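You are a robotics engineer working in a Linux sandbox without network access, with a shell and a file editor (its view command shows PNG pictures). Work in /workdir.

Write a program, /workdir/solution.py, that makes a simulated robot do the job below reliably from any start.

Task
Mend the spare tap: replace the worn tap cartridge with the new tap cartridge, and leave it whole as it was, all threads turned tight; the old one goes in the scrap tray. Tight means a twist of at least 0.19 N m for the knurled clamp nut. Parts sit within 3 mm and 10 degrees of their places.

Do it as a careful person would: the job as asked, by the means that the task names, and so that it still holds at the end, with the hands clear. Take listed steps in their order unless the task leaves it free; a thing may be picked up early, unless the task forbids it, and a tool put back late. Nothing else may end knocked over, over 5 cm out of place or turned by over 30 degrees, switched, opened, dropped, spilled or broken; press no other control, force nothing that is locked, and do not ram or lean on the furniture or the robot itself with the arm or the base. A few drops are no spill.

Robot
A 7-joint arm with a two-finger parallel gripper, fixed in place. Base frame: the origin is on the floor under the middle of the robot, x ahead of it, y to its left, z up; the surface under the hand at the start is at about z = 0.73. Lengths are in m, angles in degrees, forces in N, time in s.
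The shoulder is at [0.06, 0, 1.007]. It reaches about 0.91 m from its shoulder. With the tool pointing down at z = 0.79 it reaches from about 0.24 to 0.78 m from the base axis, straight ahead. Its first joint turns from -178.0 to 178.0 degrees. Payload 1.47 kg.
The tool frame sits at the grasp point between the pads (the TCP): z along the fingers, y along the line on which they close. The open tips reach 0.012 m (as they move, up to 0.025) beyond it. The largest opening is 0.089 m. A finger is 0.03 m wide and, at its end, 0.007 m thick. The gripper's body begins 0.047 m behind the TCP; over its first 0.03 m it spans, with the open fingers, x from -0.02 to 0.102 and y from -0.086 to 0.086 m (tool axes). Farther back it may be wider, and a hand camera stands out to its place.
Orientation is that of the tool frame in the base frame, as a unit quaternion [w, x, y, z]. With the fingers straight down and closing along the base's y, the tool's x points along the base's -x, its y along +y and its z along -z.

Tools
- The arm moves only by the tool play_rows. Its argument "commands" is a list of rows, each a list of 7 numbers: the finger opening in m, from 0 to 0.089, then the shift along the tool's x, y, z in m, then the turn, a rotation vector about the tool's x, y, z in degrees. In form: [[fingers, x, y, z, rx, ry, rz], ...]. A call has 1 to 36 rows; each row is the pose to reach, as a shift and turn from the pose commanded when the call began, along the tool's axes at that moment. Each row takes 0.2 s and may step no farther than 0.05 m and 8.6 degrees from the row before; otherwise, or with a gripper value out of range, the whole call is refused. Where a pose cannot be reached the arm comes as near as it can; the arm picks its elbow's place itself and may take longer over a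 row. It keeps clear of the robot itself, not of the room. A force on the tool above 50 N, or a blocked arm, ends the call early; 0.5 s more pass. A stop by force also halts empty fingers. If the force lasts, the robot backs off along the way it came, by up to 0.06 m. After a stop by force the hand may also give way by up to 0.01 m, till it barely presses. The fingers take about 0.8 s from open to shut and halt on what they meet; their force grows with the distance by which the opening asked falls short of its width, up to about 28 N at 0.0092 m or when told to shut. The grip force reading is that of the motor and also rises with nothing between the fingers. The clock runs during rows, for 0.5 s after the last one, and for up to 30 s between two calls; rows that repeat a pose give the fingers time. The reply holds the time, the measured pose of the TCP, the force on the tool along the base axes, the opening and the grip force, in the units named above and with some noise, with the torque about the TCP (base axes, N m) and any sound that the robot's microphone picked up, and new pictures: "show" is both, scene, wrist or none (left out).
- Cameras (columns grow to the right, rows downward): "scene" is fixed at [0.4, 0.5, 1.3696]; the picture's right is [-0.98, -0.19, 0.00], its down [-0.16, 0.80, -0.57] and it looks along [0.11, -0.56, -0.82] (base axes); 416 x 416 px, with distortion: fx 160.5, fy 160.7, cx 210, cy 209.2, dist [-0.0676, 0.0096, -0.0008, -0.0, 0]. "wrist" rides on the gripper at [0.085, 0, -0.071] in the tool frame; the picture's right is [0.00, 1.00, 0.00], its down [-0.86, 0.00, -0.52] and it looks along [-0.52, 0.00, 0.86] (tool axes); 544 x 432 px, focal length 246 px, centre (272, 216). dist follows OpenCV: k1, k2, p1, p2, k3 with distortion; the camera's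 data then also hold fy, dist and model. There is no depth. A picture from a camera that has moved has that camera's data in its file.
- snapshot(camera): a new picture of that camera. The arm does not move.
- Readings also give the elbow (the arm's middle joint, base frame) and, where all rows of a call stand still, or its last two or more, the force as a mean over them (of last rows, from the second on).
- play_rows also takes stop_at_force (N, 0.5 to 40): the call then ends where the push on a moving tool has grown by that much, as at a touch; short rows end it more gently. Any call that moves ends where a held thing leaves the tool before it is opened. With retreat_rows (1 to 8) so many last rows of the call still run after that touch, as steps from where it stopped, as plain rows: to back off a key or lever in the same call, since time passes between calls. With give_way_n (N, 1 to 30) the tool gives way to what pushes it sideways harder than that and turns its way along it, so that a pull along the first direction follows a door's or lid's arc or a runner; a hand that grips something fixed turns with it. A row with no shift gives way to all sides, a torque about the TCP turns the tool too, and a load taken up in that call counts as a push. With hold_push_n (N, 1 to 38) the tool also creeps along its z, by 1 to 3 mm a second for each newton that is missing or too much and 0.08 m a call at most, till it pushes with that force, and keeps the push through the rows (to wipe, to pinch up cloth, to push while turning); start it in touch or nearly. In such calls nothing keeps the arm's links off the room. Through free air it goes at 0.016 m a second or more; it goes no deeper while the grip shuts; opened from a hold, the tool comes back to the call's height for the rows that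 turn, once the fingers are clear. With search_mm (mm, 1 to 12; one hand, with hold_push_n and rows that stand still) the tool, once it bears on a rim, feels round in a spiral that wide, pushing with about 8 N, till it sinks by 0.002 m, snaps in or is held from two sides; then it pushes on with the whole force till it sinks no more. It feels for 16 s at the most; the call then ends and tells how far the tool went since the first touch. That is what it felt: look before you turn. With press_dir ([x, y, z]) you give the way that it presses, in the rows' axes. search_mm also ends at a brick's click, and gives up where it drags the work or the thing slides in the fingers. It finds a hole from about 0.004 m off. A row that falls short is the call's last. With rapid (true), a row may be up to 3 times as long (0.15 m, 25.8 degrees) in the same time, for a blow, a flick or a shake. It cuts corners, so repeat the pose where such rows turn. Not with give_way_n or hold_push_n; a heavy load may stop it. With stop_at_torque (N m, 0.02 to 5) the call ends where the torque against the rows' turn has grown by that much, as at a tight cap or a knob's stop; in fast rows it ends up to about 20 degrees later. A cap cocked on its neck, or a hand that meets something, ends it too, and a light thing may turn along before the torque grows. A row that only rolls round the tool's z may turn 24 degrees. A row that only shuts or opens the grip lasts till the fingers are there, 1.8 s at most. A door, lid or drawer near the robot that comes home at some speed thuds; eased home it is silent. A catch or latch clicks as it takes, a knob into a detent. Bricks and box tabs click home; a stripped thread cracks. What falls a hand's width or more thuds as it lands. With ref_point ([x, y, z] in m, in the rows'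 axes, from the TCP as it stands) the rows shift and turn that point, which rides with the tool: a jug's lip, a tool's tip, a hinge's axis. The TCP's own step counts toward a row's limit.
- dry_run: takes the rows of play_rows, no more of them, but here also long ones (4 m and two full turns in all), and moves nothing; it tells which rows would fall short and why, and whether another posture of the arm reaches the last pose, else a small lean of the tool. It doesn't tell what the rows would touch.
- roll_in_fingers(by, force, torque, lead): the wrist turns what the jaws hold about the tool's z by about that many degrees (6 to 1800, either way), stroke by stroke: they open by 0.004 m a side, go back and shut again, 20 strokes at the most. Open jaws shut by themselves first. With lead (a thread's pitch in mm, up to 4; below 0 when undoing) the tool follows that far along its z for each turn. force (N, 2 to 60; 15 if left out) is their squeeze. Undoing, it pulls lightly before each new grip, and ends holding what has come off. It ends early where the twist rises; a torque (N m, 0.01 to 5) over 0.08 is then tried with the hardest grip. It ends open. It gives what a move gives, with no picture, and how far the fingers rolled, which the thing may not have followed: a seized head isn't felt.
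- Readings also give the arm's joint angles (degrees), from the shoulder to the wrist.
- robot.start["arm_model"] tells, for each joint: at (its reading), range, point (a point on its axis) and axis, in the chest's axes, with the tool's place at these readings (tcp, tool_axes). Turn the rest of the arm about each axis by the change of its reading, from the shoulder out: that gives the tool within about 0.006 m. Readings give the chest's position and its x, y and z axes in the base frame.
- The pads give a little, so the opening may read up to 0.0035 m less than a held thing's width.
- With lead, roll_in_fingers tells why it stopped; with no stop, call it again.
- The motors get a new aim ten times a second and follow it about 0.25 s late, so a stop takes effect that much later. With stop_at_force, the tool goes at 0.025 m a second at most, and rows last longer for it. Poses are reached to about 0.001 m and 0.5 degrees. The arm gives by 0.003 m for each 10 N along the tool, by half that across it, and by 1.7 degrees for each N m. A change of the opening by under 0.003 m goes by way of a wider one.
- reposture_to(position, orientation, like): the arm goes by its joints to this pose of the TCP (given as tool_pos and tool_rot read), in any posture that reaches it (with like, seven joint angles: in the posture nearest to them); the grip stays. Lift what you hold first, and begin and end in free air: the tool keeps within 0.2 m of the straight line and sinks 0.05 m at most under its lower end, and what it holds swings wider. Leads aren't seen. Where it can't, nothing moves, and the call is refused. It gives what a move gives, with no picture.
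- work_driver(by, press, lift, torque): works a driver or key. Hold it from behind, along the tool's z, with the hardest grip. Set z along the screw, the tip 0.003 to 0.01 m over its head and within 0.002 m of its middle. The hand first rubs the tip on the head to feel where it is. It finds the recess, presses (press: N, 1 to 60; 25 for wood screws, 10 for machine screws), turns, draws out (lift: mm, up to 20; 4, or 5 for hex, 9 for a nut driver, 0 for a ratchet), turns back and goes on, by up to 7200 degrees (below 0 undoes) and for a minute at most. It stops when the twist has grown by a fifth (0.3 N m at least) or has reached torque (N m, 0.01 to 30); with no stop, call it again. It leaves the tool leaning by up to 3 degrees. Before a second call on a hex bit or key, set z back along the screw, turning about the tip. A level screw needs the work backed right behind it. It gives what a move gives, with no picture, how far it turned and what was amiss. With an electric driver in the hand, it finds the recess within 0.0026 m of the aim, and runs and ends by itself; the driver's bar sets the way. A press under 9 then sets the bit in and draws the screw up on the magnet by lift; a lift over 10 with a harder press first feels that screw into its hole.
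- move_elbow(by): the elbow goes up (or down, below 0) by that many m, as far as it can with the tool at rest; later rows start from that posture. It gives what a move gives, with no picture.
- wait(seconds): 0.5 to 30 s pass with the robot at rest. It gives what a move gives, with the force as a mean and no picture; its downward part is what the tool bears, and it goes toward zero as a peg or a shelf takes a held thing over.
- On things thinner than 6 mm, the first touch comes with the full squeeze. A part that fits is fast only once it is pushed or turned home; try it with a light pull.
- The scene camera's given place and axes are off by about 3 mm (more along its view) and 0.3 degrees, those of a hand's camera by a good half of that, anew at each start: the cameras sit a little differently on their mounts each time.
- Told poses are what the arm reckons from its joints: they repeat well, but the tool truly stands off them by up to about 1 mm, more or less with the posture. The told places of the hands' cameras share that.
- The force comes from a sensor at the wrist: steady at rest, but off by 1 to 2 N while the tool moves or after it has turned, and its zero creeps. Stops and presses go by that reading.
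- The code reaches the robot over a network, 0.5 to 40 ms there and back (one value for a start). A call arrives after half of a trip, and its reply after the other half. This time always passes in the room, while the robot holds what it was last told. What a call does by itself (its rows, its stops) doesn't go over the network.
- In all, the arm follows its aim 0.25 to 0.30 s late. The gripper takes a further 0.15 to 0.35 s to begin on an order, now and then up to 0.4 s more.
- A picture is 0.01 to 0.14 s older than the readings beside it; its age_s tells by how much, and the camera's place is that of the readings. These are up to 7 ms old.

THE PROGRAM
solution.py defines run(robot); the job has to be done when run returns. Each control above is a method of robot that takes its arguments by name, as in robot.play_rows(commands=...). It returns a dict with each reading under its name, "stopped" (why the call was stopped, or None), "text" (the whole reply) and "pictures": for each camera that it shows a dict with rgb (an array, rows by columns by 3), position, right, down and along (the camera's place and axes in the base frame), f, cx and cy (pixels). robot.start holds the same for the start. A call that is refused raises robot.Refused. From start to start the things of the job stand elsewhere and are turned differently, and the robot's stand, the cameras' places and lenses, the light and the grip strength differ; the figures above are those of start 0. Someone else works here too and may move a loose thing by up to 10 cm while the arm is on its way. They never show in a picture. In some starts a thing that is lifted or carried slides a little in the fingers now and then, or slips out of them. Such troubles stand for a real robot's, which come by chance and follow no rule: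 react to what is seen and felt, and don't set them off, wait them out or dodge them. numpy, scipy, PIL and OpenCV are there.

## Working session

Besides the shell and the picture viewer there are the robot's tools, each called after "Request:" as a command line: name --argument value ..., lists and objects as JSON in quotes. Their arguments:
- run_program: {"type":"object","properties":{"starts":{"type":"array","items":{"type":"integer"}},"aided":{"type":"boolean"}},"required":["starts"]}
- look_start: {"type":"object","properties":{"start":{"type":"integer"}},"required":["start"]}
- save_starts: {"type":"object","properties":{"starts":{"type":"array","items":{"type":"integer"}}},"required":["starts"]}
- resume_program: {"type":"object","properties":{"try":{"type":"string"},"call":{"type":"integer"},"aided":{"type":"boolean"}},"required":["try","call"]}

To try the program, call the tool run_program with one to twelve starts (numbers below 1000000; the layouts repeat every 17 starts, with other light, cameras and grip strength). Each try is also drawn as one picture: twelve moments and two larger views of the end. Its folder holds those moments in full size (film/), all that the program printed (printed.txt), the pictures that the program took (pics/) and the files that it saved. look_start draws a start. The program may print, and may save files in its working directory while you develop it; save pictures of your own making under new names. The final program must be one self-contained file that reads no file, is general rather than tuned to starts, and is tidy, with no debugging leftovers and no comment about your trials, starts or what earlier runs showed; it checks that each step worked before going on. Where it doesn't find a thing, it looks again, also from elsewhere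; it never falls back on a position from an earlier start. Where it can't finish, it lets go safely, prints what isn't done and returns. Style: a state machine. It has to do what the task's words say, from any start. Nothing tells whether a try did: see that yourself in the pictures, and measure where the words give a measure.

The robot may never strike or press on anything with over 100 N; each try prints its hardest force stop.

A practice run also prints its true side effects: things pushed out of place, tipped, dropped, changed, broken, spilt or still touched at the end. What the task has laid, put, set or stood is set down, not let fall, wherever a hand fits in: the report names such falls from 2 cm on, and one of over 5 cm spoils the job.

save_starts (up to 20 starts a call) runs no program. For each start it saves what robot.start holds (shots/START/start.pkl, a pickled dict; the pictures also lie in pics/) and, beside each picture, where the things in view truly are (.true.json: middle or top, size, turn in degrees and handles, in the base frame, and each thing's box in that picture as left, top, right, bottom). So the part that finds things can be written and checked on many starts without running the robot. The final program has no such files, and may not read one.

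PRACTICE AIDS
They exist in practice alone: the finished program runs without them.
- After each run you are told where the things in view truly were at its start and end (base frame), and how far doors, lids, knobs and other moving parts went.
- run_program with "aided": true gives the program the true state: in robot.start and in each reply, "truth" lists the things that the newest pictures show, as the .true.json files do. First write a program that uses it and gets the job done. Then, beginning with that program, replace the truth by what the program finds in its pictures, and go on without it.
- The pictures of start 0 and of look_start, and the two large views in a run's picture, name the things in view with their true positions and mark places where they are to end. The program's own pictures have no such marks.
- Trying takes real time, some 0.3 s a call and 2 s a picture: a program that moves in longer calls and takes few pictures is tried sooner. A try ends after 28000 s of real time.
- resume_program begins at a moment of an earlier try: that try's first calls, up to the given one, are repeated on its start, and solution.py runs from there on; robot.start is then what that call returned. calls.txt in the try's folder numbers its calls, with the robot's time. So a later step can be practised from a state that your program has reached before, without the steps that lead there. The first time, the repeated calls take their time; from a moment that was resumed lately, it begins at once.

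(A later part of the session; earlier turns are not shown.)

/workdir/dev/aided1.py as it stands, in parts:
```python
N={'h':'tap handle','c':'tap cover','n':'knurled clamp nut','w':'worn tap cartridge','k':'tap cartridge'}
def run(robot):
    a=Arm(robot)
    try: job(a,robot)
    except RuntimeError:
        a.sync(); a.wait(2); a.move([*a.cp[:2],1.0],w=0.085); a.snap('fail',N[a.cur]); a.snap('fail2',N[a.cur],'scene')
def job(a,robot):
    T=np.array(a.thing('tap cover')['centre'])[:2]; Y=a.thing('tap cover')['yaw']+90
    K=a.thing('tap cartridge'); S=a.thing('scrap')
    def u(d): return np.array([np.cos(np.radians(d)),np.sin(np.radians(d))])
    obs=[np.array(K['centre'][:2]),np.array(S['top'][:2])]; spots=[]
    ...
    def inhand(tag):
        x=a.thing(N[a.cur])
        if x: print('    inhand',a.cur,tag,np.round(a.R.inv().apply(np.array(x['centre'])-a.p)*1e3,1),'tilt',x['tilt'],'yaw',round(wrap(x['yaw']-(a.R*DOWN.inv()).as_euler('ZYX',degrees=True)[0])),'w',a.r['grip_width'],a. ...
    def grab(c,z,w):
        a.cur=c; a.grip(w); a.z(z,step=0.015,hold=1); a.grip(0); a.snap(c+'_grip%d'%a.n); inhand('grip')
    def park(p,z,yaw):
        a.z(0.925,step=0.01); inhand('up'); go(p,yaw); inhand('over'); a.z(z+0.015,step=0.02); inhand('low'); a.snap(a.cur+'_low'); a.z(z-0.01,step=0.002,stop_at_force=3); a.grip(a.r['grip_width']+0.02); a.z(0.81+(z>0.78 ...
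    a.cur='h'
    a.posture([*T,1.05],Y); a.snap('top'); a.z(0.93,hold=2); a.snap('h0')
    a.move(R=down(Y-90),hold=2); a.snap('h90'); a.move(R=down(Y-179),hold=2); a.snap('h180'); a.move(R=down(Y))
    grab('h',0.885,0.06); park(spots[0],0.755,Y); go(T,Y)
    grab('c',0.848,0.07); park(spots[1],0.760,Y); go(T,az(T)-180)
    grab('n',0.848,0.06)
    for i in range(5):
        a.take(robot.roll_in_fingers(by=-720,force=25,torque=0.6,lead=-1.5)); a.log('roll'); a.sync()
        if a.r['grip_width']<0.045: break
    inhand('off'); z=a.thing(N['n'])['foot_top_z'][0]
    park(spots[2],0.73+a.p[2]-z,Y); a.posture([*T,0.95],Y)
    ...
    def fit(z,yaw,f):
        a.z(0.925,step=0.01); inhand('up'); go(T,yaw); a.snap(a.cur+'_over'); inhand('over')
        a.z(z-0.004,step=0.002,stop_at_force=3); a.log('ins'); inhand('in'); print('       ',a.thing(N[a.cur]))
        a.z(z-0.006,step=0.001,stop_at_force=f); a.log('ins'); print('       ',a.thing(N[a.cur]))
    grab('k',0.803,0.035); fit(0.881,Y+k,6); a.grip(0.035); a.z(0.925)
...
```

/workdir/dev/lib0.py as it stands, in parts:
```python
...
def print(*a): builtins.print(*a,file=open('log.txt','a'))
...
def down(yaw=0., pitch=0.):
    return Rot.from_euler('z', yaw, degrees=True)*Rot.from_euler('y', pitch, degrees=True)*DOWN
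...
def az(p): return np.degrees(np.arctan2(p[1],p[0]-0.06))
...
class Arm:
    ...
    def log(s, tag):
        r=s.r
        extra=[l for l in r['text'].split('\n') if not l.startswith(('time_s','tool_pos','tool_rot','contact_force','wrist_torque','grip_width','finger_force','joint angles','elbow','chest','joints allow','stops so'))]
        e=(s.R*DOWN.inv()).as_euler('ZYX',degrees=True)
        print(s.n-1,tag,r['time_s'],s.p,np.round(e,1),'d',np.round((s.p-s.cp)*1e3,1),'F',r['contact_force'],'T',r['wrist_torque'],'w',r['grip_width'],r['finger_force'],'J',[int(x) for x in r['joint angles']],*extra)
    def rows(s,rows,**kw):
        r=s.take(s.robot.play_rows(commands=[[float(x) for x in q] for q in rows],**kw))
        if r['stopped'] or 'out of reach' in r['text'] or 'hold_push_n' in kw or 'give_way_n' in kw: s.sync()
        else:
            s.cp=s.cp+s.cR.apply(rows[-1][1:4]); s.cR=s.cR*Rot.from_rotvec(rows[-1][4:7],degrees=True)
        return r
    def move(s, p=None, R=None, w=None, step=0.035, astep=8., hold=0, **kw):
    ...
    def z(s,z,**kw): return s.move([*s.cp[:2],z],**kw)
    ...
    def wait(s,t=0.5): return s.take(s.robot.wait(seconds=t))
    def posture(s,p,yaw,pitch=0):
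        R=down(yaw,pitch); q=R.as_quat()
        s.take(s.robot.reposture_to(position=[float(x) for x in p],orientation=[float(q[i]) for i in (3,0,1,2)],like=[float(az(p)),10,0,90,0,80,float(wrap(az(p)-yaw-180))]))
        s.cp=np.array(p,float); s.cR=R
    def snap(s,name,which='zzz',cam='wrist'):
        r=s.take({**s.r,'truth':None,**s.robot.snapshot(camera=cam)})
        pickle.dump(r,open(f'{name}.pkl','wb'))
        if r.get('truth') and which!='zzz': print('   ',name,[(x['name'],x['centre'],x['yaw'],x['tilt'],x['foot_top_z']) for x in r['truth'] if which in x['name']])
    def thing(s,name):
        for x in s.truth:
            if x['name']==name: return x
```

Request:
run_program --starts '[4]' --aided true

```text
start 4: the program ran to its end; ended at 485 s after 134 calls; force stops 0; side effects: none; picture: runs/009_start4/film.png
truly, at the start (base frame, m): tap cartridge middle [0.454, -0.013, 0.764], turned 87.0 degrees; tap cover middle [0.435, 0.3, 0.836], turned -90.0 degrees; tap handle middle [0.406, 0.3, 0.873], turned -90.0 degrees; scrap top [0.586, 0.002, 0.734], turned -101.0 degrees; pump barrel middle [0.375, -0.085, 0.792], turned 0.0 degrees; valve ball middle [0.375, -0.136, 0.761], turned 0.0 degrees; drying block middle [0.375, -0.151, 0.752], turned 90.0 degrees
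truly, at the end (base frame, m): tap cartridge middle [0.433, 0.3, 0.842], turned -86.0 degrees; tap cover middle [0.435, 0.3, 0.836], turned -90.0 degrees; tap handle middle [0.407, 0.039, 0.743], turned -94.0 degrees; worn tap cartridge middle [0.584, 0.002, 0.768], turned -120.0 degrees; scrap top [0.586, 0.002, 0.734], turned -101.0 degrees; tap leaflet middle [0.606, 0.312, 0.863], turned -84.0 degrees; scrap tray middle [0.586, 0.002, 0.742], turned -101.0 degrees; pump barrel middle [0.375, -0.085, 0.792], turned 0.0 degrees
```

```bash
cd /workdir; dev/lg $(dev/last)/log.txt
```

```text
    inhand h grip [28.9 -0.6 11.5] tilt 0 yaw -90 w 0.04 28.0
    inhand h up [29.1 -0.2 12.5] tilt 0 yaw -90 w 0.04 27.8
    inhand h over [29.  -0.1 12. ] tilt 0 yaw -90 w 0.04 27.1
    inhand h low [29.  -0.  11.8] tilt 0 yaw -90 w 0.04 27.6
    inhand c grip [ 0.2 -0.2 12.4] tilt 0 yaw -90 w 0.0488 27.7
    inhand c up [ 0.8 -0.4 12.8] tilt 0 yaw -90 w 0.0488 27.4
    inhand c over [ 0.2 -0.4 12.2] tilt 0 yaw -90 w 0.0488 27.6
    inhand c low [ 0.6  0.1 13.1] tilt 0 yaw -90 w 0.0488 27.6
    inhand n grip [ 1.   0.1 14.5] tilt 0 yaw 51 w 0.0419 27.9
42 roll 128.3 [0.4352 0.3004 0.8521] [-141.9    0.    -0.4] d [0.2 0.4 4.1] F [0.0, 0.6, -0.5] T [-0.08, -0.04, -0.02] w 0.0624 0.0 J [23, 11, 15, 123, -3, 45, 3] mean force: [-0.1, 0.54, -0.58] fingers rolled: -720.0 strokes: 6
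43 roll 184.1 [0.4353 0.3005 0.855 ] [31.9  0.5 -0.5] d [0.1 0.1 2.9] F [0.3, -0.1, 0.1] T [0.01, 0.04, -0.02] w 0.0611 0.1 J [2, 13, 37, 123, -11, 47, -164] mean force: [0.26, -0.16, -0.07] fingers rolled: -720.0 strokes: 5
44 roll 202.1 [0.4363 0.3014 0.8605] [21.7  0.4 -0.5] d [1.  0.9 5.5] F [-0.1, -0.1, -0.7] T [0.01, -0.03, -0.03] w 0.0408 28.1 J [3, 13, 36, 122, -10, 48, -155] fingers rolled: -170.0 strokes: 2 stopped: it has come off its thread and is still held
    inhand n off [ 1.6 -0.7 14.5] tilt 1 yaw 45 w 0.0408 28.1
    inhand n up [ 1.9 -0.1 14.6] tilt 1 yaw 45 w 0.0408 28.3
    inhand n over [ 1.5 -0.4 14.7] tilt 1 yaw 45 w 0.0408 27.8
    inhand n low [ 1.6 -0.6 14.7] tilt 1 yaw 45 w 0.0408 27.7
    inhand w grip [ 2.4 -0.1 39.1] tilt 0 yaw -90 w 0.008 28.1
    inhand w up [ 1.8 -0.2 39.2] tilt 0 yaw -90 w 0.008 27.9
    inhand w over [ 2.1 -0.8 39.4] tilt 0 yaw -90 w 0.008 28.1
    inhand w low [ 2.4 -0.7 38.6] tilt 0 yaw -90 w 0.008 28.2
    inhand k grip [ 1.4  0.3 39.2] tilt 0 yaw -90 w 0.008 28.3
    inhand k up [ 1.4 -0.1 39.3] tilt 0 yaw -90 w 0.008 28.4
    inhand k over [ 2.1 -0.6 39.4] tilt 0 yaw -90 w 0.008 28.0
83 ins 261.6 [0.4363 0.3011 0.9049] [-0.3 -0.  -0.2] d [0. 0. 0.] F [0.5, -0.5, -0.2] T [0.08, 0.07, -0.01] w 0.008 28.0 J [23, 6, 16, 120, -2, 53, -139] stopped in row 13: TOUCH
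    inhand k in [ 2.3  0.  38.9] tilt 0 yaw -90 w 0.008 28.0
        {'tap cartridge', 'centre': [0.434, 0.301, 0.866], 'yaw': -90.0, 'tilt': 0, 'foot_top_z': [0.831, 0.9]}
84 ins 267.7 [0.4363 0.301  0.8813] [-0.3 -0.  -0.2] d [0. 0. 0.] F [-0.2, -0.1, 0.2] T [0.0, 0.0, 0.01] w 0.008 28.0 J [23, 8, 16, 121, -3, 50, -138] stopped in row 28: TOUCH
        {'tap cartridge', 'centre': [0.434, 0.3, 0.842], 'yaw': -90.0, 'tilt': 0, 'foot_top_z': [0.808, 0.876]}
    found n [-1. -1.] 45.0 0
    inhand n grip [-1.1 -0.2 13.3] tilt 0 yaw 45 w 0.0408 27.8
    inhand n up [-0.8 -0.7 13.9] tilt 0 yaw 45 w 0.0408 27.3
    inhand n over [-1.4 -0.4 14. ] tilt 0 yaw 45 w 0.0408 27.9
97 ins 296.0 [0.435  0.2999 0.8592] [-141.1    0.1   -0.1] d [0. 0. 0.] F [-0.4, -0.5, 0.8] T [0.03, -0.02, 0.0] w 0.0408 27.6 J [32, 10, 5, 123, -1, 46, 0] stopped in row 36: TOUCH
    inhand n in [-1.4  0.1 13.2] tilt 0 yaw 45 w 0.0408 27.6
        {'knurled clamp nut', 'centre': [0.434, 0.299, 0.846], 'yaw': -96.0, 'tilt': 0, 'foot_top_z': [0.832, 0.859]}
98 ins 297.8 [0.4353 0.2999 0.8591] [-141.1    0.5   -0.1] d [0. 0. 0.] F [-0.2, -0.1, 0.3] T [-0.01, -0.02, 0.0] w 0.0408 27.5 J [32, 9, 5, 124, -1, 45, 0] stopped in row 6: TOUCH
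        {'knurled clamp nut', 'centre': [0.434, 0.299, 0.845], 'yaw': -96.0, 'tilt': 0, 'foot_top_z': [0.832, 0.859]}
99 roll 352.7 [0.4358 0.3005 0.8558] [-141.7   -0.4   -0.6] d [ 0.5  0.6 -3.3] F [0.1, 0.4, -0.2] T [-0.06, 0.01, 0.0] w 0.0616 0.2 J [24, 11, 14, 123, -3, 46, 2] mean force: [-0.12, 0.18, -0.03] fingers rolled: 720.0 strokes: 6
        {'knurled clamp nut', 'centre': [0.435, 0.3, 0.838], 'yaw': -96.0, 'tilt': 0, 'foot_top_z': [0.824, 0.851]}
100 roll 409.0 [0.4354 0.3    0.8538] [-141.8   -0.7   -1.2] d [-0.4 -0.5 -2. ] F [-0.3, 0.2, -0.2] T [-0.03, -0.05, -0.01] w 0.0616 0.1 J [21, 11, 17, 123, -3, 46, 2] mean force: [-0.21, 0.14, 0.02] fingers rolled: 720.0 strokes: 6
        {'knurled clamp nut', 'centre': [0.435, 0.3, 0.835], 'yaw': -97.0, 'tilt': 0, 'foot_top_z': [0.821, 0.848]}
101 roll 425.4 [0.4354 0.2999 0.8533] [118.4  -1.4   0.2] d [ 0.  -0.1 -0.5] F [0.3, 0.0, 0.2] T [-0.02, 0.05, -0.01] w 0.0616 0.1 J [30, 10, 7, 123, 0, 45, 99] mean force: [0.05, 0.26, 0.1] fingers rolled: 110.0 strokes: 3 stopped: the twist at the wrist rose to the torque asked for
        {'knurled clamp nut', 'centre': [0.435, 0.3, 0.834], 'yaw': 103.0, 'tilt': 0, 'foot_top_z': [0.821, 0.848]}
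    found c [ 0. -1.] -90.0 0
    inhand c grip [-0.4 -1.  12.1] tilt 0 yaw -90 w 0.0488 27.4
    inhand c up [ 0.   0.1 12.8] tilt 0 yaw -90 w 0.0488 28.6
    inhand c over [-0.4 -0.5 13. ] tilt 0 yaw -90 w 0.0488 27.7
116 ins 456.7 [0.4347 0.3005 0.8483] [ 0.1  0.1 -0.3] d [0. 0. 0.] F [-1.3, 1.4, -1.9] T [-0.05, 0.03, 0.0] w 0.0488 28.0 J [22, 11, 16, 123, -5, 45, -137] heard: snap stopped in row 5: TOUCH
    inhand c in [-0.3 -0.4 12.3] tilt 0 yaw -90 w 0.0488 28.0
        {'tap cover', 'centre': [0.435, 0.3, 0.836], 'yaw': -90.0, 'tilt': 0, 'foot_top_z': [0.818, 0.854]}
117 ins 458.8 [0.4347 0.3005 0.8483] [ 0.1  0.1 -0.3] d [0. 0. 0.] F [-1.0, 0.8, 0.5] T [-0.15, 0.02, 0.02] w 0.0488 27.8 J [22, 11, 17, 123, -5, 45, -137] stopped in row 7: TOUCH
        {'tap cover', 'centre': [0.435, 0.3, 0.836], 'yaw': -90.0, 'tilt': 0, 'foot_top_z': [0.818, 0.854]}
    found h [0. 0.] -90.0 0
    inhand h grip [29.3 -0.3 12. ] tilt 0 yaw -90 w 0.04 27.6
    inhand h up [29.2 -0.2 12. ] tilt 0 yaw -90 w 0.04 28.0
    inhand h over [29.8  0.1 11.9] tilt 0 yaw -90 w 0.04 28.4
130 ins 480.3 [0.4355 0.2997 0.901 ] [-0.  -0.1  0.2] d [0. 0. 0.] F [-0.4, -0.2, 0.4] T [0.02, -0.05, 0.01] w 0.04 28.0 J [18, 6, 20, 120, -2, 52, -139] stopped in row 15: TOUCH
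    inhand h in [29.5  0.3 11.9] tilt 0 yaw -90 w 0.04 28.0
        {'tap handle', 'centre': [0.406, 0.3, 0.889], 'yaw': -90.0, 'tilt': 0, 'foot_top_z': [0.876, 0.902]}
131 ins 482.6 [0.4358 0.2999 0.901 ] [-0.  -0.6  0.5] d [0. 0. 0.] F [0.0, -0.2, 0.7] T [0.03, 0.0, 0.01] w 0.04 27.3 J [18, 6, 20, 121, -2, 52, -139] stopped in row 9: TOUCH
        {'tap handle', 'centre': [0.406, 0.3, 0.889], 'yaw': -90.0, 'tilt': 1, 'foot_top_z': [0.875, 0.902]}
    end [('tap cartridge', [0.433, 0.3, 0.842], -86.0, 0, [0.808, 0.876]), ('tap cover', [0.435, 0.3, 0.836], -90.0, 0, [0.818, 0.854]), ('tap handle', [0.407, 0.039, 0.743], -94.0, 180, [0.73, 0.756]), ('worn tap cartridge', [0.584, 0.002, 0.768], -120.0, 0, [0.734, 0.802]), ('tap leaflet', [0.606, 0.312, 0.863], -84.0, 0, [0.73, 0.995]), ('scrap tray', [0.586, 0.002, 0.742], -101.0, 0, [0.73, 0.755])]
```

```bash
cd /workdir; sed -n 126,131p runs/009_start4/calls.txt; cat dev/lib0.py > solution.py; cat >> solution.py <<'E'
def run(robot):
    a=Arm(robot)
    T=np.array([0.435,0.3]); a.snap('s','tap')
    def st(): print('      ',[(x['centre'],x['yaw'],x['tilt']) for x in map(a.thing,('tap handle','tap cartridge')) if x])
    for dx,dy,yaw in [(0,0,4),(0,0,0),(0,0,-4),(0.001,0,0),(0.002,0.001,0),(-0.002,-0.002,3),(0,0,9)]:
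        print('TRY',dx,dy,yaw)
        a.move([T[0]+dx,T[1]+dy,0.907],down(yaw),hold=2); st()
        a.z(0.892,step=0.001,stop_at_force=3); a.log('ins')
        if a.p[2]>0.895:
            a.rows([[0,0,0,0,0,0,0]]*5,hold_push_n=5,search_mm=4); a.log('search'); st()
        if a.p[2]>0.895:
            a.rows([[0,0,0,0,0,0,r] for r in [2,4,6,8,6,4,2,0,-2,-4,-6,-8,-6,-4,-2,0]],hold_push_n=4); a.log('wiggle'); st()
        a.z(0.907,step=0.003)
E
```

```text
126 470.6 s snapshot
127 474.7 s play_rows
128 476.7 s play_rows
129 476.7 s snapshot
130 480.3 s play_rows
131 482.6 s play_rows
```

Request:
resume_program --try "runs/009_start4" --call 128 --aided true

```text
start 4: the program ran to its end; ended at 551 s after 26 calls; force stops 0; side effects: tr handle is still touched; picture: runs/010_start4/film.png
truly, at the start (base frame, m): tap cartridge middle [0.454, -0.013, 0.764], turned 87.0 degrees; tap cover middle [0.435, 0.3, 0.836], turned -90.0 degrees; tap handle middle [0.406, 0.3, 0.873], turned -90.0 degrees; scrap top [0.586, 0.002, 0.734], turned -101.0 degrees; pump barrel middle [0.375, -0.085, 0.792], turned 0.0 degrees; valve ball middle [0.375, -0.136, 0.761], turned 0.0 degrees; drying block middle [0.375, -0.151, 0.752], turned 90.0 degrees
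truly, at the end (base frame, m): tap cover middle [0.435, 0.3, 0.836], turned -90.0 degrees; tap handle middle [0.406, 0.296, 0.895], turned -81.0 degrees; worn tap cartridge middle [0.584, 0.002, 0.768], turned -120.0 degrees; scrap top [0.586, 0.002, 0.734], turned -101.0 degrees; tap leaflet middle [0.606, 0.312, 0.863], turned -84.0 degrees; scrap tray middle [0.586, 0.002, 0.742], turned -101.0 degrees; pump barrel middle [0.375, -0.085, 0.792], turned 0.0 degrees
```

```bash
cd /workdir; dev/lg $(dev/last)/log.txt | sed 's/J \[[^]]*\]//'
```

```text
    s [('tap cartridge', [0.434, 0.3, 0.842], -90.0, 0, [0.808, 0.876]), ('tap cover', [0.435, 0.3, 0.836], -90.0, 0, [0.818, 0.854]), ('tap handle', [0.405, 0.299, 0.913], -90.0, 0, [0.9, 0.926]), ('worn tap cartridge', [0.584, 0.002, 0.768], -120.0, 0, [0.734, 0.802]), ('tap leaflet', [0.606, 0.312, 0.863], -84.0, 0, [0.73, 0.995])]
TRY 0 0 4
       [([0.406, 0.298, 0.895], -86.0, 0), ([0.434, 0.3, 0.842], -90.0, 0)]
3 ins 481.7 [0.435  0.3003 0.8913] [ 3.7 -0.2  0.3] d [ 0.   0.3 -0.7] F [-0.1, -0.1, 0.0] T [0.02, -0.03, -0.01] w 0.04 28.4 
TRY 0 0 0
       [([0.406, 0.3, 0.895], -90.0, 0), ([0.434, 0.3, 0.842], -90.0, 0)]
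6 ins 488.4 [0.4351 0.3004 0.8913] [ 0.2 -0.2  0.3] d [ 0.1  0.4 -0.7] F [0.2, 0.1, -0.5] T [-0.03, 0.03, 0.01] w 0.04 27.8 
TRY 0 0 -4
       [([0.406, 0.302, 0.894], -94.0, 0), ([0.434, 0.3, 0.842], -90.0, 0)]
9 ins 495.1 [0.4358 0.3003 0.8915] [-4.2 -0.1 -0.1] d [ 0.8  0.3 -0.5] F [-0.2, 0.1, 0.1] T [-0.01, -0.03, 0.0] w 0.04 27.6 
TRY 0.001 0 0
       [([0.407, 0.3, 0.895], -90.0, 0), ([0.434, 0.3, 0.842], -90.0, 0)]
12 ins 500.4 [0.4367 0.3004 0.901 ] [-0.2 -0.1 -0.1] d [0. 0. 0.] F [-0.6, -0.1, 0.7] T [0.0, -0.05, 0.01] w 0.04 28.0  stopped in row 9: TOUCH
13 search 508.7 [0.4353 0.3003 0.8848] [-0.3 -0.6  0.1] d [0. 0. 0.] F [0.8, 0.1, 0.8] T [-0.05, -0.02, 0.01] w 0.04 27.5  mean force: [0.21, -0.33, 3.33] the tool went since the first touch: [-0.0017, -0.0006, -0.0162] heard: snap stopped in row 5: it sank and bears again, or is held from two sides
       [([0.406, 0.3, 0.873], -90.0, 0), ([0.433, 0.3, 0.842], -91.0, 0)]
TRY 0.002 0.001 0
       [([0.408, 0.301, 0.895], -90.0, 1), ([0.433, 0.3, 0.842], -91.0, 0)]
16 ins 514.5 [0.4369 0.3012 0.9012] [ 0.2  0.  -0.2] d [0. 0. 0.] F [-0.1, -0.2, 0.6] T [0.0, 0.02, 0.0] w 0.04 28.0  stopped in row 10: TOUCH
17 search 523.0 [0.4352 0.3004 0.8849] [ 0.2 -0.8 -0. ] d [0. 0. 0.] F [0.3, -0.4, 0.2] T [0.01, -0.04, 0.01] w 0.04 28.0  mean force: [0.26, -0.48, 3.36] the tool went since the first touch: [-0.0022, -0.001, -0.0161] heard: snap stopped in row 5: it sank and bears again, or is held from two sides
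       [([0.406, 0.3, 0.873], -90.0, 0), ([0.433, 0.3, 0.842], -90.0, 0)]
TRY -0.002 -0.002 3
       [([0.404, 0.296, 0.895], -87.0, 1), ([0.433, 0.3, 0.842], -90.0, 0)]
20 ins 528.7 [0.4335 0.2978 0.9012] [ 2.7 -0.1  0.2] d [0. 0. 0.] F [-0.5, -0.3, 0.6] T [0.02, -0.06, 0.01] w 0.04 27.4  stopped in row 9: TOUCH
21 search 538.5 [0.4355 0.3005 0.8849] [3.  0.1 0. ] d [0. 0. 0.] F [-0.4, 0.6, 0.5] T [0.05, -0.14, 0.0] w 0.04 28.2  mean force: [-0.6, -0.24, 3.83] the tool went since the first touch: [0.0015, 0.002, -0.0163] heard: snap stopped in row 5: it sank and bears again, or is held from two sides
       [([0.406, 0.299, 0.873], -87.0, 0), ([0.434, 0.3, 0.842], -90.0, 0)]
TRY 0 0 9
       [([0.406, 0.295, 0.895], -81.0, 0), ([0.434, 0.3, 0.842], -90.0, 0)]
24 ins 544.4 [0.4357 0.2999 0.901 ] [8.8 0.4 0.1] d [0. 0. 0.] F [-0.1, -0.2, 0.1] T [0.03, -0.03, 0.01] w 0.04 28.0  stopped in row 10: TOUCH
25 search 548.7 [0.4356 0.3004 0.8849] [8.8 0.2 0. ] d [0. 0. 0.] F [-0.1, 0.4, 0.3] T [-0.03, -0.09, 0.01] w 0.04 27.6  mean force: [-0.58, -0.19, 2.27] the tool went since the first touch: [-0.0007, 0.0002, -0.0161] heard: snap stopped in row 5: it sank and bears again, or is held from two sides
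       [([0.406, 0.296, 0.873], -81.0, 0), ([0.434, 0.3, 0.842], -90.0, 0)]
```

```bash
cd /workdir; python3 - <<'E'
s=open('dev/aided1.py').read()
s=s.replace("""    a.posture([*T,1.05],Y); a.snap('top'); a.z(0.93,hold=2); a.snap('h0')
""","""    for i,d in enumerate((-10,25,60,95)):
        p=[*(np.array([0.06,0])+0.4*u(d)),1.12]
        if i==0: a.posture(p,d-20); a.wait()
        else: a.move(p,down(d-20),hold=1)
        a.snap(f'sv{i}')
    for i,v in enumerate((0.12,0,-0.12,-0.24,-0.36)):
        p=T+v*u(Y+90)-np.array([0.06,0]); p=p*min(1,0.62/np.linalg.norm(p))+[0.06,0]-(0.09 if i%2==0 else 0.0)*u(Y)
        a.move([*p,1.05],down(min(Y,az(p)-20)),hold=1); a.snap(f'map{i}')
    a.move([*T,0.97],down(Y)); a.z(0.93,hold=2); a.snap('h0')
""")
s=s.replace("""        a.z(z-0.006,step=0.001,stop_at_force=f)""","""        if a.p[2]>z+0.007: a.rows([[0]*7]*5,hold_push_n=5,search_mm=5); a.log('search')
        if a.p[2]>z+0.007: raise RuntimeError
        a.z(z-0.006,step=0.001,stop_at_force=f)""")
s=s.replace("a.z(0.925,step=0.01)","a.z(0.925 if a.cur in 'cnwk' else 0.91,step=0.01)")
s=s.replace("a.snap('fail2',N[a.cur],'scene')","""a.snap('fail2',N[a.cur],'scene')
        x=a.thing(N[a.cur])
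        if x and x['centre'][2]>0.72:
            p=x['centre'][:2]; a.posture([*p,0.97],az(p)-30); a.z(0.9)
            for i in range(4): a.move(R=down(az(p)-30-90*i),hold=1); a.snap(f'drop_{a.cur}{i}',N[a.cur])""")
open('dev/aided1.py','w').write(s)
E
cat dev/lib0.py dev/aided1.py > solution.py
```

```text
(no output)
```

Request:
run_program --starts '[0,2,5,6,7,10,13,15]' --aided true

```text
start 0: the program crashed; ended at 70 s after 49 calls; force stops 0; side effects: none; picture: runs/011_start0/film.png
truly, at the start (base frame, m): tap cartridge middle [0.358, 0.536, 0.764], turned -17.0 degrees; tap cover middle [0.385, 0.45, 0.836], turned -90.0 degrees; tap handle middle [0.356, 0.45, 0.873], turned -90.0 degrees; scrap top [0.538, 0.146, 0.734], turned -62.0 degrees; pump barrel middle [0.325, 0.065, 0.792], turned 0.0 degrees; valve ball middle [0.325, 0.014, 0.761], turned 0.0 degrees; pump head middle [0.42, -0.026, 0.741], turned 0.0 degrees; pump spring middle [0.325, -0.026, 0.749], turned 0.0 degrees; drying block middle [0.325, -0.001, 0.752], turned 90.0 degrees; pump piston middle [0.325, -0.07, 0.759], turned 0.0 degrees; dispenser jar middle [0.35, -0.17, 0.782], turned -90.0 degrees; dispenser leaflet middle [0.579, -0.17, 0.863], turned -90.0 degrees; scrap tray middle [0.538, 0.146, 0.742], turned -62.0 degrees
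truly, at the end (base frame, m): tap cartridge middle [0.358, 0.536, 0.764], turned -17.0 degrees; knurled clamp nut middle [0.385, 0.45, 0.834], turned -90.0 degrees; tap cover middle [0.267, 0.551, 0.748], turned -52.0 degrees; tap handle middle [0.316, 0.35, 0.743], turned -90.0 degrees; worn tap cartridge middle [0.383, 0.45, 0.842], turned -90.0 degrees; scrap top [0.538, 0.146, 0.734], turned -62.0 degrees; tap leaflet middle [0.568, 0.497, 0.863], turned -88.0 degrees
Traceback (most recent call last):
  File "solution.py", line 65, in run
    try: job(a,robot)
         ~~~^^^^^^^^^
  File "solution.py", line 105, in job
    grab('c',0.848,0.07); park(spots[1],0.760,Y); go(T,az(T)-180)
                          ~~~~^^^^^^^^^^^^^^^^^^
  File "solution.py", line 92, in park
    a.z(0.925 if a.cur in 'cnwk' else 0.91,step=0.01); inhand('up'); go(p,yaw); inhand('over'); a.z(z+0.015,step=0.02); inhand('low'); a.snap(a.cur+'_low'); a.z(z-0.01,step=0.002,stop_at_force=3); a.grip(a.r['grip_width']+0.02); a.z(0.81+(z>0.78)*0.03); a.snap(a.cur+'_park'); a.z(0.925)
                                                                     ~~^^^^^^^
  File "solution.py", line 85, in go
    for i in range(n): a.move(p0+(np.array([*p,z])-p0)*(i+1)/n,down(y0+d*(i+1)/n),step=0.02,hold=1)
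                       ~~~~~~^^^^^^^^^^^^^^^^^^^^^^^^^^^^^^^^^^^^^^^^^^^^^^^^^^^^^^^^^^^^^^^^^^^^^^
  File "solution.py", line 43, in move
    if 'out of reach' in r['text'] or (r['stopped'] and not kw): s.log('BAD'); raise RuntimeError('short')
                                                                               ^^^^^^^^^^^^^^^^^^^^^^^^^^^
RuntimeError: short

During handling of the above exception, another exception occurred:

Traceback (most recent call last):
  File "solution.py", line 67, in run
    a.sync(); a.wait(2); a.move([*a.cp[:2],1.0],w=0.085); a.snap('fail',N[a.cur]); a.snap('fail2',N[a.cur],'scene')
                         ~~~~~~^^^^^^^^^^^^^^^^^^^^^^^^^
  File "solution.py", line 43, in move
    if 'out of reach' in r['text'] or (r['stopped'] and not kw): s.log('BAD'); raise RuntimeError('short')
                                                                               ^^^^^^^^^^^^^^^^^^^^^^^^^^^
RuntimeError: short

start 2: the program ran to its end; ended at 312 s after 79 calls; force stops 0; side effects: none; picture: runs/011_start2/film.png
truly, at the start (base frame, m): tap cartridge middle [0.462, -0.048, 0.764], turned 115.0 degrees; tap cover middle [0.661, 0.046, 0.836], turned -135.0 degrees; tap handle middle [0.641, 0.067, 0.873], turned -135.0 degrees; scrap top [0.477, -0.22, 0.734], turned -142.0 degrees
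truly, at the end (base frame, m): tap cartridge middle [0.462, -0.048, 0.764], turned 115.0 degrees; knurled clamp nut middle [0.661, 0.046, 0.84], turned 48.0 degrees; tap cover middle [0.562, 0.003, 0.748], turned -135.0 degrees; tap handle middle [0.683, 0.166, 0.743], turned -135.0 degrees; worn tap cartridge middle [0.66, 0.047, 0.842], turned -135.0 degrees; scrap top [0.477, -0.22, 0.734], turned -142.0 degrees; tap leaflet middle [0.78, -0.073, 0.863], turned -137.0 degrees; scrap tray middle [0.477, -0.22, 0.742], turned -142.0 degrees; pump barrel middle [0.347, -0.184, 0.792], turned -45.0 degrees

start 5: the program ran to its end; ended at 500 s after 152 calls; force stops 0; side effects: none; picture: runs/011_start5/film.png
truly, at the start (base frame, m): tap cartridge middle [0.118, 0.411, 0.764], turned 94.0 degrees; tap cover middle [0.06, 0.555, 0.836], turned -45.0 degrees; tap handle middle [0.04, 0.535, 0.873], turned -45.0 degrees; scrap top [0.33, 0.398, 0.734], turned -56.0 degrees; pump barrel middle [0.29, 0.24, 0.792], turned 45.0 degrees; scrap tray middle [0.33, 0.398, 0.742], turned -56.0 degrees; pump head middle [0.422, 0.243, 0.741], turned 45.0 degrees; valve ball middle [0.326, 0.204, 0.761], turned 45.0 degrees; drying block middle [0.337, 0.194, 0.752], turned 135.0 degrees; pump spring middle [0.354, 0.176, 0.749], turned 45.0 degrees; dispenser leaflet middle [0.636, 0.254, 0.863], turned -45.0 degrees
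truly, at the end (base frame, m): tap cover middle [0.06, 0.555, 0.836], turned -45.0 degrees; tap handle middle [0.04, 0.535, 0.873], turned -45.0 degrees; worn tap cartridge middle [0.328, 0.397, 0.768], turned -64.0 degrees; scrap top [0.33, 0.398, 0.734], turned -56.0 degrees; tap leaflet middle [0.187, 0.694, 0.863], turned -49.0 degrees; scrap tray middle [0.33, 0.398, 0.742], turned -56.0 degrees

start 6: the program ran to its end; ended at 518 s after 150 calls; force stops 0; side effects: none; picture: runs/011_start6/film.png
truly, at the start (base frame, m): tap cartridge middle [0.6, 0.276, 0.764], turned -71.0 degrees; tap cover middle [0.585, 0.4, 0.836], turned -90.0 degrees; tap handle middle [0.556, 0.4, 0.873], turned -90.0 degrees; scrap top [0.653, 0.115, 0.734], turned -119.0 degrees; pump barrel middle [0.525, 0.015, 0.792], turned 0.0 degrees
truly, at the end (base frame, m): tap cover middle [0.585, 0.4, 0.836], turned -90.0 degrees; tap handle middle [0.556, 0.4, 0.873], turned -90.0 degrees; worn tap cartridge middle [0.652, 0.116, 0.768], turned -109.0 degrees; scrap top [0.653, 0.115, 0.734], turned -119.0 degrees; tap leaflet middle [0.789, 0.438, 0.863], turned -90.0 degrees; scrap tray middle [0.653, 0.115, 0.742], turned -119.0 degrees; pump barrel middle [0.525, 0.015, 0.792], turned 0.0 degrees

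start 7: the program crashed; ended at 73 s after 49 calls; force stops 0; side effects: none; picture: runs/011_start7/film.png
truly, at the start (base frame, m): tap cartridge middle [0.464, 0.335, 0.764], turned -15.0 degrees; tap cover middle [0.535, 0.4, 0.836], turned -90.0 degrees; tap handle middle [0.506, 0.4, 0.873], turned -90.0 degrees; scrap top [0.507, 0.154, 0.734], turned 66.0 degrees; pump barrel middle [0.475, 0.015, 0.792], turned 0.0 degrees; valve ball middle [0.475, -0.036, 0.761], turned 0.0 degrees; pump piston middle [0.475, -0.12, 0.759], turned 0.0 degrees; pump spring middle [0.475, -0.076, 0.749], turned 0.0 degrees; drying block middle [0.475, -0.051, 0.752], turned 90.0 degrees; dispenser jar middle [0.5, -0.22, 0.782], turned -90.0 degrees; pump head middle [0.57, -0.076, 0.741], turned 0.0 degrees
truly, at the end (base frame, m): tap cartridge middle [0.464, 0.335, 0.764], turned -15.0 degrees; knurled clamp nut middle [0.535, 0.4, 0.834], turned -90.0 degrees; tap cover middle [0.5, 0.55, 0.748], turned -90.0 degrees; tap handle middle [0.466, 0.5, 0.743], turned -90.0 degrees; worn tap cartridge middle [0.533, 0.4, 0.842], turned -90.0 degrees; scrap top [0.507, 0.154, 0.734], turned 66.0 degrees; tap leaflet middle [0.717, 0.428, 0.863], turned -90.0 degrees; scrap tray middle [0.507, 0.154, 0.742], turned 66.0 degrees
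Traceback (most recent call last):
  File "solution.py", line 65, in run
    try: job(a,robot)
         ~~~^^^^^^^^^
  File "solution.py", line 105, in job
    grab('c',0.848,0.07); park(spots[1],0.760,Y); go(T,az(T)-180)
                          ~~~~^^^^^^^^^^^^^^^^^^
  File "solution.py", line 92, in park
    a.z(0.925 if a.cur in 'cnwk' else 0.91,step=0.01); inhand('up'); go(p,yaw); inhand('over'); a.z(z+0.015,step=0.02); inhand('low'); a.snap(a.cur+'_low'); a.z(z-0.01,step=0.002,stop_at_force=3); a.grip(a.r['grip_width']+0.02); a.z(0.81+(z>0.78)*0.03); a.snap(a.cur+'_park'); a.z(0.925)
                                                                     ~~^^^^^^^
  File "solution.py", line 85, in go
    for i in range(n): a.move(p0+(np.array([*p,z])-p0)*(i+1)/n,down(y0+d*(i+1)/n),step=0.02,hold=1)
                       ~~~~~~^^^^^^^^^^^^^^^^^^^^^^^^^^^^^^^^^^^^^^^^^^^^^^^^^^^^^^^^^^^^^^^^^^^^^^
  File "solution.py", line 43, in move
    if 'out of reach' in r['text'] or (r['stopped'] and not kw): s.log('BAD'); raise RuntimeError('short')
                                                                               ^^^^^^^^^^^^^^^^^^^^^^^^^^^
RuntimeError: short

During handling of the above exception, another exception occurred:

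Traceback (most recent call last):
  File "solution.py", line 67, in run
    a.sync(); a.wait(2); a.move([*a.cp[:2],1.0],w=0.085); a.snap('fail',N[a.cur]); a.snap('fail2',N[a.cur],'scene')
                         ~~~~~~^^^^^^^^^^^^^^^^^^^^^^^^^
  File "solution.py", line 43, in move
    if 'out of reach' in r['text'] or (r['stopped'] and not kw): s.log('BAD'); raise RuntimeError('short')
                                                                               ^^^^^^^^^^^^^^^^^^^^^^^^^^^
RuntimeError: short

start 10: the program ran to its end; ended at 304 s after 81 calls; force stops 1, the hardest at 50 N; side effects: none; picture: runs/011_start10/film.png
truly, at the start (base frame, m): tap cartridge middle [0.502, 0.171, 0.764], turned -168.0 degrees; tap cover middle [0.485, 0.3, 0.836], turned -90.0 degrees; tap handle middle [0.456, 0.3, 0.873], turned -90.0 degrees; scrap top [0.629, -0.012, 0.734], turned -107.0 degrees; pump barrel middle [0.425, -0.085, 0.792], turned 0.0 degrees; valve ball middle [0.425, -0.136, 0.761], turned 0.0 degrees; drying block middle [0.425, -0.151, 0.752], turned 90.0 degrees; pump spring middle [0.425, -0.176, 0.749], turned 0.0 degrees; pump piston middle [0.425, -0.22, 0.759], turned 0.0 degrees; pump head middle [0.52, -0.176, 0.741], turned 0.0 degrees; scrap tray middle [0.629, -0.012, 0.742], turned -107.0 degrees; dispenser jar middle [0.45, -0.32, 0.782], turned -90.0 degrees
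truly, at the end (base frame, m): tap cartridge middle [0.502, 0.171, 0.764], turned -168.0 degrees; knurled clamp nut middle [0.453, 0.134, 0.756], turned -178.0 degrees; tap cover middle [0.445, 0.47, 0.748], turned -90.0 degrees; tap handle middle [0.417, 0.4, 0.743], turned -90.0 degrees; worn tap cartridge middle [0.454, 0.133, 0.764], turned 0.0 degrees; scrap top [0.629, -0.012, 0.734], turned -107.0 degrees; pump barrel middle [0.425, -0.085, 0.792], turned 0.0 degrees; tap leaflet middle [0.649, 0.285, 0.863], turned -94.0 degrees; scrap tray middle [0.629, -0.012, 0.742], turned -107.0 degrees; drying block middle [0.425, -0.151, 0.752], turned 90.0 degrees; pump head middle [0.52, -0.176, 0.741], turned 0.0 degrees

start 13: the program crashed; ended at 240 s after 66 calls; force stops 0; side effects: none; picture: runs/011_start13/film.png
truly, at the start (base frame, m): tap cartridge middle [0.534, 0.113, 0.764], turned 150.0 degrees; tap cover middle [0.585, 0.35, 0.836], turned -90.0 degrees; tap handle middle [0.556, 0.35, 0.873], turned -90.0 degrees; scrap top [0.648, 0.079, 0.734], turned -93.0 degrees
truly, at the end (base frame, m): tap cartridge middle [0.534, 0.113, 0.764], turned 150.0 degrees; knurled clamp nut middle [0.558, 0.516, 0.743], turned 51.0 degrees; tap cover middle [0.545, 0.25, 0.748], turned -90.0 degrees; tap handle middle [0.516, 0.451, 0.743], turned -90.0 degrees; worn tap cartridge middle [0.583, 0.35, 0.842], turned -90.0 degrees; scrap top [0.648, 0.079, 0.734], turned -93.0 degrees; tap leaflet middle [0.764, 0.392, 0.863], turned -89.0 degrees
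Traceback (most recent call last):
  File "solution.py", line 65, in run
    try: job(a,robot)
         ~~~^^^^^^^^^
  File "solution.py", line 111, in job
    park(spots[2],0.73+a.p[2]-z,Y); a.posture([*T,0.95],Y)
    ~~~~^^^^^^^^^^^^^^^^^^^^^^^^^^
  File "solution.py", line 92, in park
    a.z(0.925 if a.cur in 'cnwk' else 0.91,step=0.01); inhand('up'); go(p,yaw); inhand('over'); a.z(z+0.015,step=0.02); inhand('low'); a.snap(a.cur+'_low'); a.z(z-0.01,step=0.002,stop_at_force=3); a.grip(a.r['grip_width']+0.02); a.z(0.81+(z>0.78)*0.03); a.snap(a.cur+'_park'); a.z(0.925)
                                                                     ~~^^^^^^^
  File "solution.py", line 85, in go
    for i in range(n): a.move(p0+(np.array([*p,z])-p0)*(i+1)/n,down(y0+d*(i+1)/n),step=0.02,hold=1)
                       ~~~~~~^^^^^^^^^^^^^^^^^^^^^^^^^^^^^^^^^^^^^^^^^^^^^^^^^^^^^^^^^^^^^^^^^^^^^^
  File "solution.py", line 43, in move
    if 'out of reach' in r['text'] or (r['stopped'] and not kw): s.log('BAD'); raise RuntimeError('short')
                                                                               ^^^^^^^^^^^^^^^^^^^^^^^^^^^
RuntimeError: short

During handling of the above exception, another exception occurred:

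Traceback (most recent call last):
  File "solution.py", line 67, in run
    a.sync(); a.wait(2); a.move([*a.cp[:2],1.0],w=0.085); a.snap('fail',N[a.cur]); a.snap('fail2',N[a.cur],'scene')
                         ~~~~~~^^^^^^^^^^^^^^^^^^^^^^^^^
  File "solution.py", line 43, in move
    if 'out of reach' in r['text'] or (r['stopped'] and not kw): s.log('BAD'); raise RuntimeError('short')
                                                                               ^^^^^^^^^^^^^^^^^^^^^^^^^^^
RuntimeError: short

start 15: the program ran to its end; ended at 299 s after 79 calls; force stops 0; side effects: none; picture: runs/011_start15/film.png
truly, at the start (base frame, m): tap cartridge middle [0.388, 0.258, 0.764], turned -106.0 degrees; tap cover middle [0.385, 0.35, 0.836], turned -90.0 degrees; tap handle middle [0.356, 0.35, 0.873], turned -90.0 degrees; scrap top [0.483, 0.063, 0.734], turned -119.0 degrees
truly, at the end (base frame, m): tap cartridge middle [0.388, 0.258, 0.764], turned -106.0 degrees; knurled clamp nut middle [0.385, 0.35, 0.84], turned 107.0 degrees; tap cover middle [0.345, 0.52, 0.748], turned -90.0 degrees; tap handle middle [0.316, 0.45, 0.743], turned -90.0 degrees; worn tap cartridge middle [0.384, 0.35, 0.842], turned -91.0 degrees; scrap top [0.483, 0.063, 0.734], turned -119.0 degrees; tap leaflet middle [0.583, 0.374, 0.863], turned -92.0 degrees; scrap tray middle [0.483, 0.063, 0.742], turned -119.0 degrees; pump barrel middle [0.325, -0.035, 0.792], turned 0.0 degrees
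```

```bash
cd /workdir; for d in $(ls -d runs/*/ | tail -8); do echo == $d; dev/lg $d/log.txt | grep -E "BAD|fail|found|search|drop_.0|stopped: " | sed 's/J \[[^]]*\]//; s/ F \[.*T \[[^]]*\]//; s/mean force: [^]]*\]//'; done
```

```text
== runs/011_start0/
47 BAD 66.2 [0.3447 0.6208 0.9238] [ 0.   0.  -0.6] d [0. 0. 0.] w 0.0 22.8  heard: thud stopped in row 10: the held thing left the tool
49 BAD 70.1 [0.3444 0.6193 0.9864] [ 0.  -0.2 -0.5] d [0. 0. 0.] w 0.0853 0.1  out of reach, approached as far as the arm can: row 3 (row 3: the arm is stretched; short by 0.013 m and 0.0 degrees)
== runs/011_start10/
62 roll 246.4 [0.4849 0.2995 0.8578] [-69.2   0.4  -0.3] d [-0.1 -0.7  2.6] w 0.0612 0.1   fingers rolled: -251.0 strokes: 4 stopped: the twist at the wrist rose to the torque asked for
63 roll 263.7 [0.485  0.2996 0.8593] [-67.2   0.8  -0.3] d [0.1 0.1 1.5] w 0.0623 0.0   fingers rolled: -55.0 strokes: 2 stopped: the twist at the wrist rose to the torque asked for
64 roll 279.1 [0.485  0.2998 0.8599] [-94.6   0.5  -0.3] d [0.  0.2 0.6] w 0.0623 0.0   fingers rolled: -32.0 strokes: 2 stopped: the twist at the wrist rose to the torque asked for
67 BAD 286.5 [0.4531 0.1321 0.8047] [-0.2 -1.   0.1] d [0. 0. 0.] w 0.008 27.5  stopped in row 8: the force on the tool passed its limit at 50 N (the readings are from after the stop)
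    fail [('knurled clamp nut', [0.453, 0.134, 0.756], -178.0, 0, [0.742, 0.769])]
    fail2 [('knurled clamp nut', [0.453, 0.134, 0.756], -178.0, 0, [0.742, 0.769])]
    drop_n0 [('knurled clamp nut', [0.453, 0.134, 0.756], -178.0, 0, [0.742, 0.769])]
== runs/011_start13/
62 roll 231.5 [0.5848 0.3496 0.8599] [33.8 -0.3 -0.1] d [-0.4 -0.3  5.3] w 0.042 28.1  fingers rolled: -180.0 strokes: 2 stopped: it has come off its thread and is still held
64 BAD 236.0 [0.5461 0.5102 0.9243] [ 2.1 -0.2  0.1] d [0. 0. 0.] w 0.042 27.7  out of reach, approached as far as the arm can: row 9 (row 9: the arm is stretched; short by 0.01 m and 2.0 degrees)
66 BAD 240.0 [0.5447 0.509  0.933 ] [ 2.1 -0.3  0.2] d [0. 0. 0.] w 0.0851 0.0  out of reach, approached as far as the arm can: row 1 (row 1: the arm is stretched; short by 0.017 m and 0.0 degrees) heard: thud
== runs/011_start15/
62 roll 245.5 [0.3851 0.3511 0.8577] [-80.8   1.   -0.2] d [0.3 1.4 2.7] w 0.0612 0.0   fingers rolled: -295.0 strokes: 4 stopped: the twist at the wrist rose to the torque asked for
63 roll 262.1 [0.3848 0.3525 0.8589] [-81.1   0.8  -0.1] d [-0.3  1.4  1.2] w 0.0632 0.0   fingers rolled: -54.0 strokes: 2 stopped: the twist at the wrist rose to the torque asked for
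64 roll 279.0 [0.3843 0.354  0.8596] [-82.3   0.7  -0.2] d [-0.5  1.5  0.7] w 0.0625 0.1   fingers rolled: -54.0 strokes: 2 stopped: the twist at the wrist rose to the torque asked for
65 BAD 281.3 [0.3844 0.3566 0.929 ] [-82.1   1.2   0.3] d [0. 0. 0.] w 0.0 21.7  stopped in row 7: the held thing left the tool
    fail [('knurled clamp nut', [0.385, 0.35, 0.84], 107.0, 0, [0.827, 0.854])]
    fail2 [('knurled clamp nut', [0.385, 0.35, 0.84], 107.0, 0, [0.827, 0.854])]
    drop_n0 [('knurled clamp nut', [0.385, 0.35, 0.84], 107.0, 0, [0.827, 0.854])]
== runs/011_start2/
62 roll 257.7 [0.6615 0.0464 0.8588] [-140.5    0.4    0. ] d [ 1.  -0.3  2.5] w 0.0612 0.0   fingers rolled: -275.0 strokes: 5 stopped: the twist at the wrist rose to the torque asked for
63 roll 274.8 [0.6609 0.0457 0.8598] [-139.8    0.5   -0.1] d [-0.6 -0.7  1. ] w 0.0624 0.0   fingers rolled: -54.0 strokes: 2 stopped: the twist at the wrist rose to the torque asked for
64 roll 291.9 [0.6613 0.0463 0.8606] [-139.7    0.4   -0.4] d [0.4 0.6 0.8] w 0.0624 0.2   fingers rolled: -54.0 strokes: 2 stopped: the twist at the wrist rose to the torque asked for
65 BAD 293.5 [0.6619 0.0472 0.902 ] [-139.8    0.9    0.1] d [0. 0. 0.] w 0.0 21.3  stopped in row 6: the held thing left the tool
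    fail [('knurled clamp nut', [0.661, 0.046, 0.84], 48.0, 0, [0.827, 0.854])]
    fail2 [('knurled clamp nut', [0.661, 0.046, 0.84], 48.0, 0, [0.827, 0.854])]
    drop_n0 [('knurled clamp nut', [0.661, 0.046, 0.84], 48.0, 0, [0.827, 0.854])]
== runs/011_start5/
62 roll 222.6 [0.0613 0.5543 0.8601] [99.8 -0.9 -0.3] d [ 0.9 -1.1  5.5] w 0.0408 27.9  fingers rolled: -190.0 strokes: 2 stopped: it has come off its thread and is still held
    found n [-0. -0.] 90.0 0
119 roll 439.1 [0.0606 0.5546 0.8494] [-87.2  -0.2  -0.3] d [-0.4 -0.6 -0.9] w 0.0616 0.1   fingers rolled: 700.0 strokes: 7 stopped: the twist at the wrist rose to the torque asked for
    found c [-1.  0.] -45.0 0
    found h [1. 0.] -45.0 0
== runs/011_start6/
62 roll 245.1 [0.5847 0.3998 0.8606] [27.1 -0.1  0.1] d [0.2 0.3 5.3] w 0.0409 27.7  fingers rolled: -350.0 strokes: 3 stopped: it has come off its thread and is still held
    found n [ 0. -0.] -135.0 0
116 roll 450.0 [0.5845 0.3993 0.8487] [-137.2    0.9   -0.1] d [-0.2 -0.4 -1.9] w 0.0617 0.1   fingers rolled: 710.0 strokes: 7 stopped: the twist at the wrist rose to the torque asked for
    found c [0. 0.] -90.0 0
    found h [1. 1.] -90.0 0
146 search 512.9 [0.5849 0.4    0.8847] [ 0.2 -0.3 -0.3] d [0. 0. 0.] w 0.04 27.4   the tool went since the first touch: [-0.0002, -0.0013, -0.0161] heard: snap stopped in row 5: it sank and bears again, or is held from two sides
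== runs/011_start7/
47 BAD 68.8 [0.4979 0.5506 0.9241] [-0.3  0.   0. ] d [0. 0. 0.] w 0.0488 27.5  out of reach, approached as far as the arm can: row 9 (row 9: the arm is stretched; short by 0.019 m and 0.0 degrees)
49 BAD 72.5 [0.4974 0.5493 0.9326] [-0.3 -0.1  0.1] d [0. 0. 0.] w 0.0849 0.0  out of reach, approached as far as the arm can: row 1 (row 1: the arm is stretched; short by 0.017 m and 0.0 degrees) heard: thud
```

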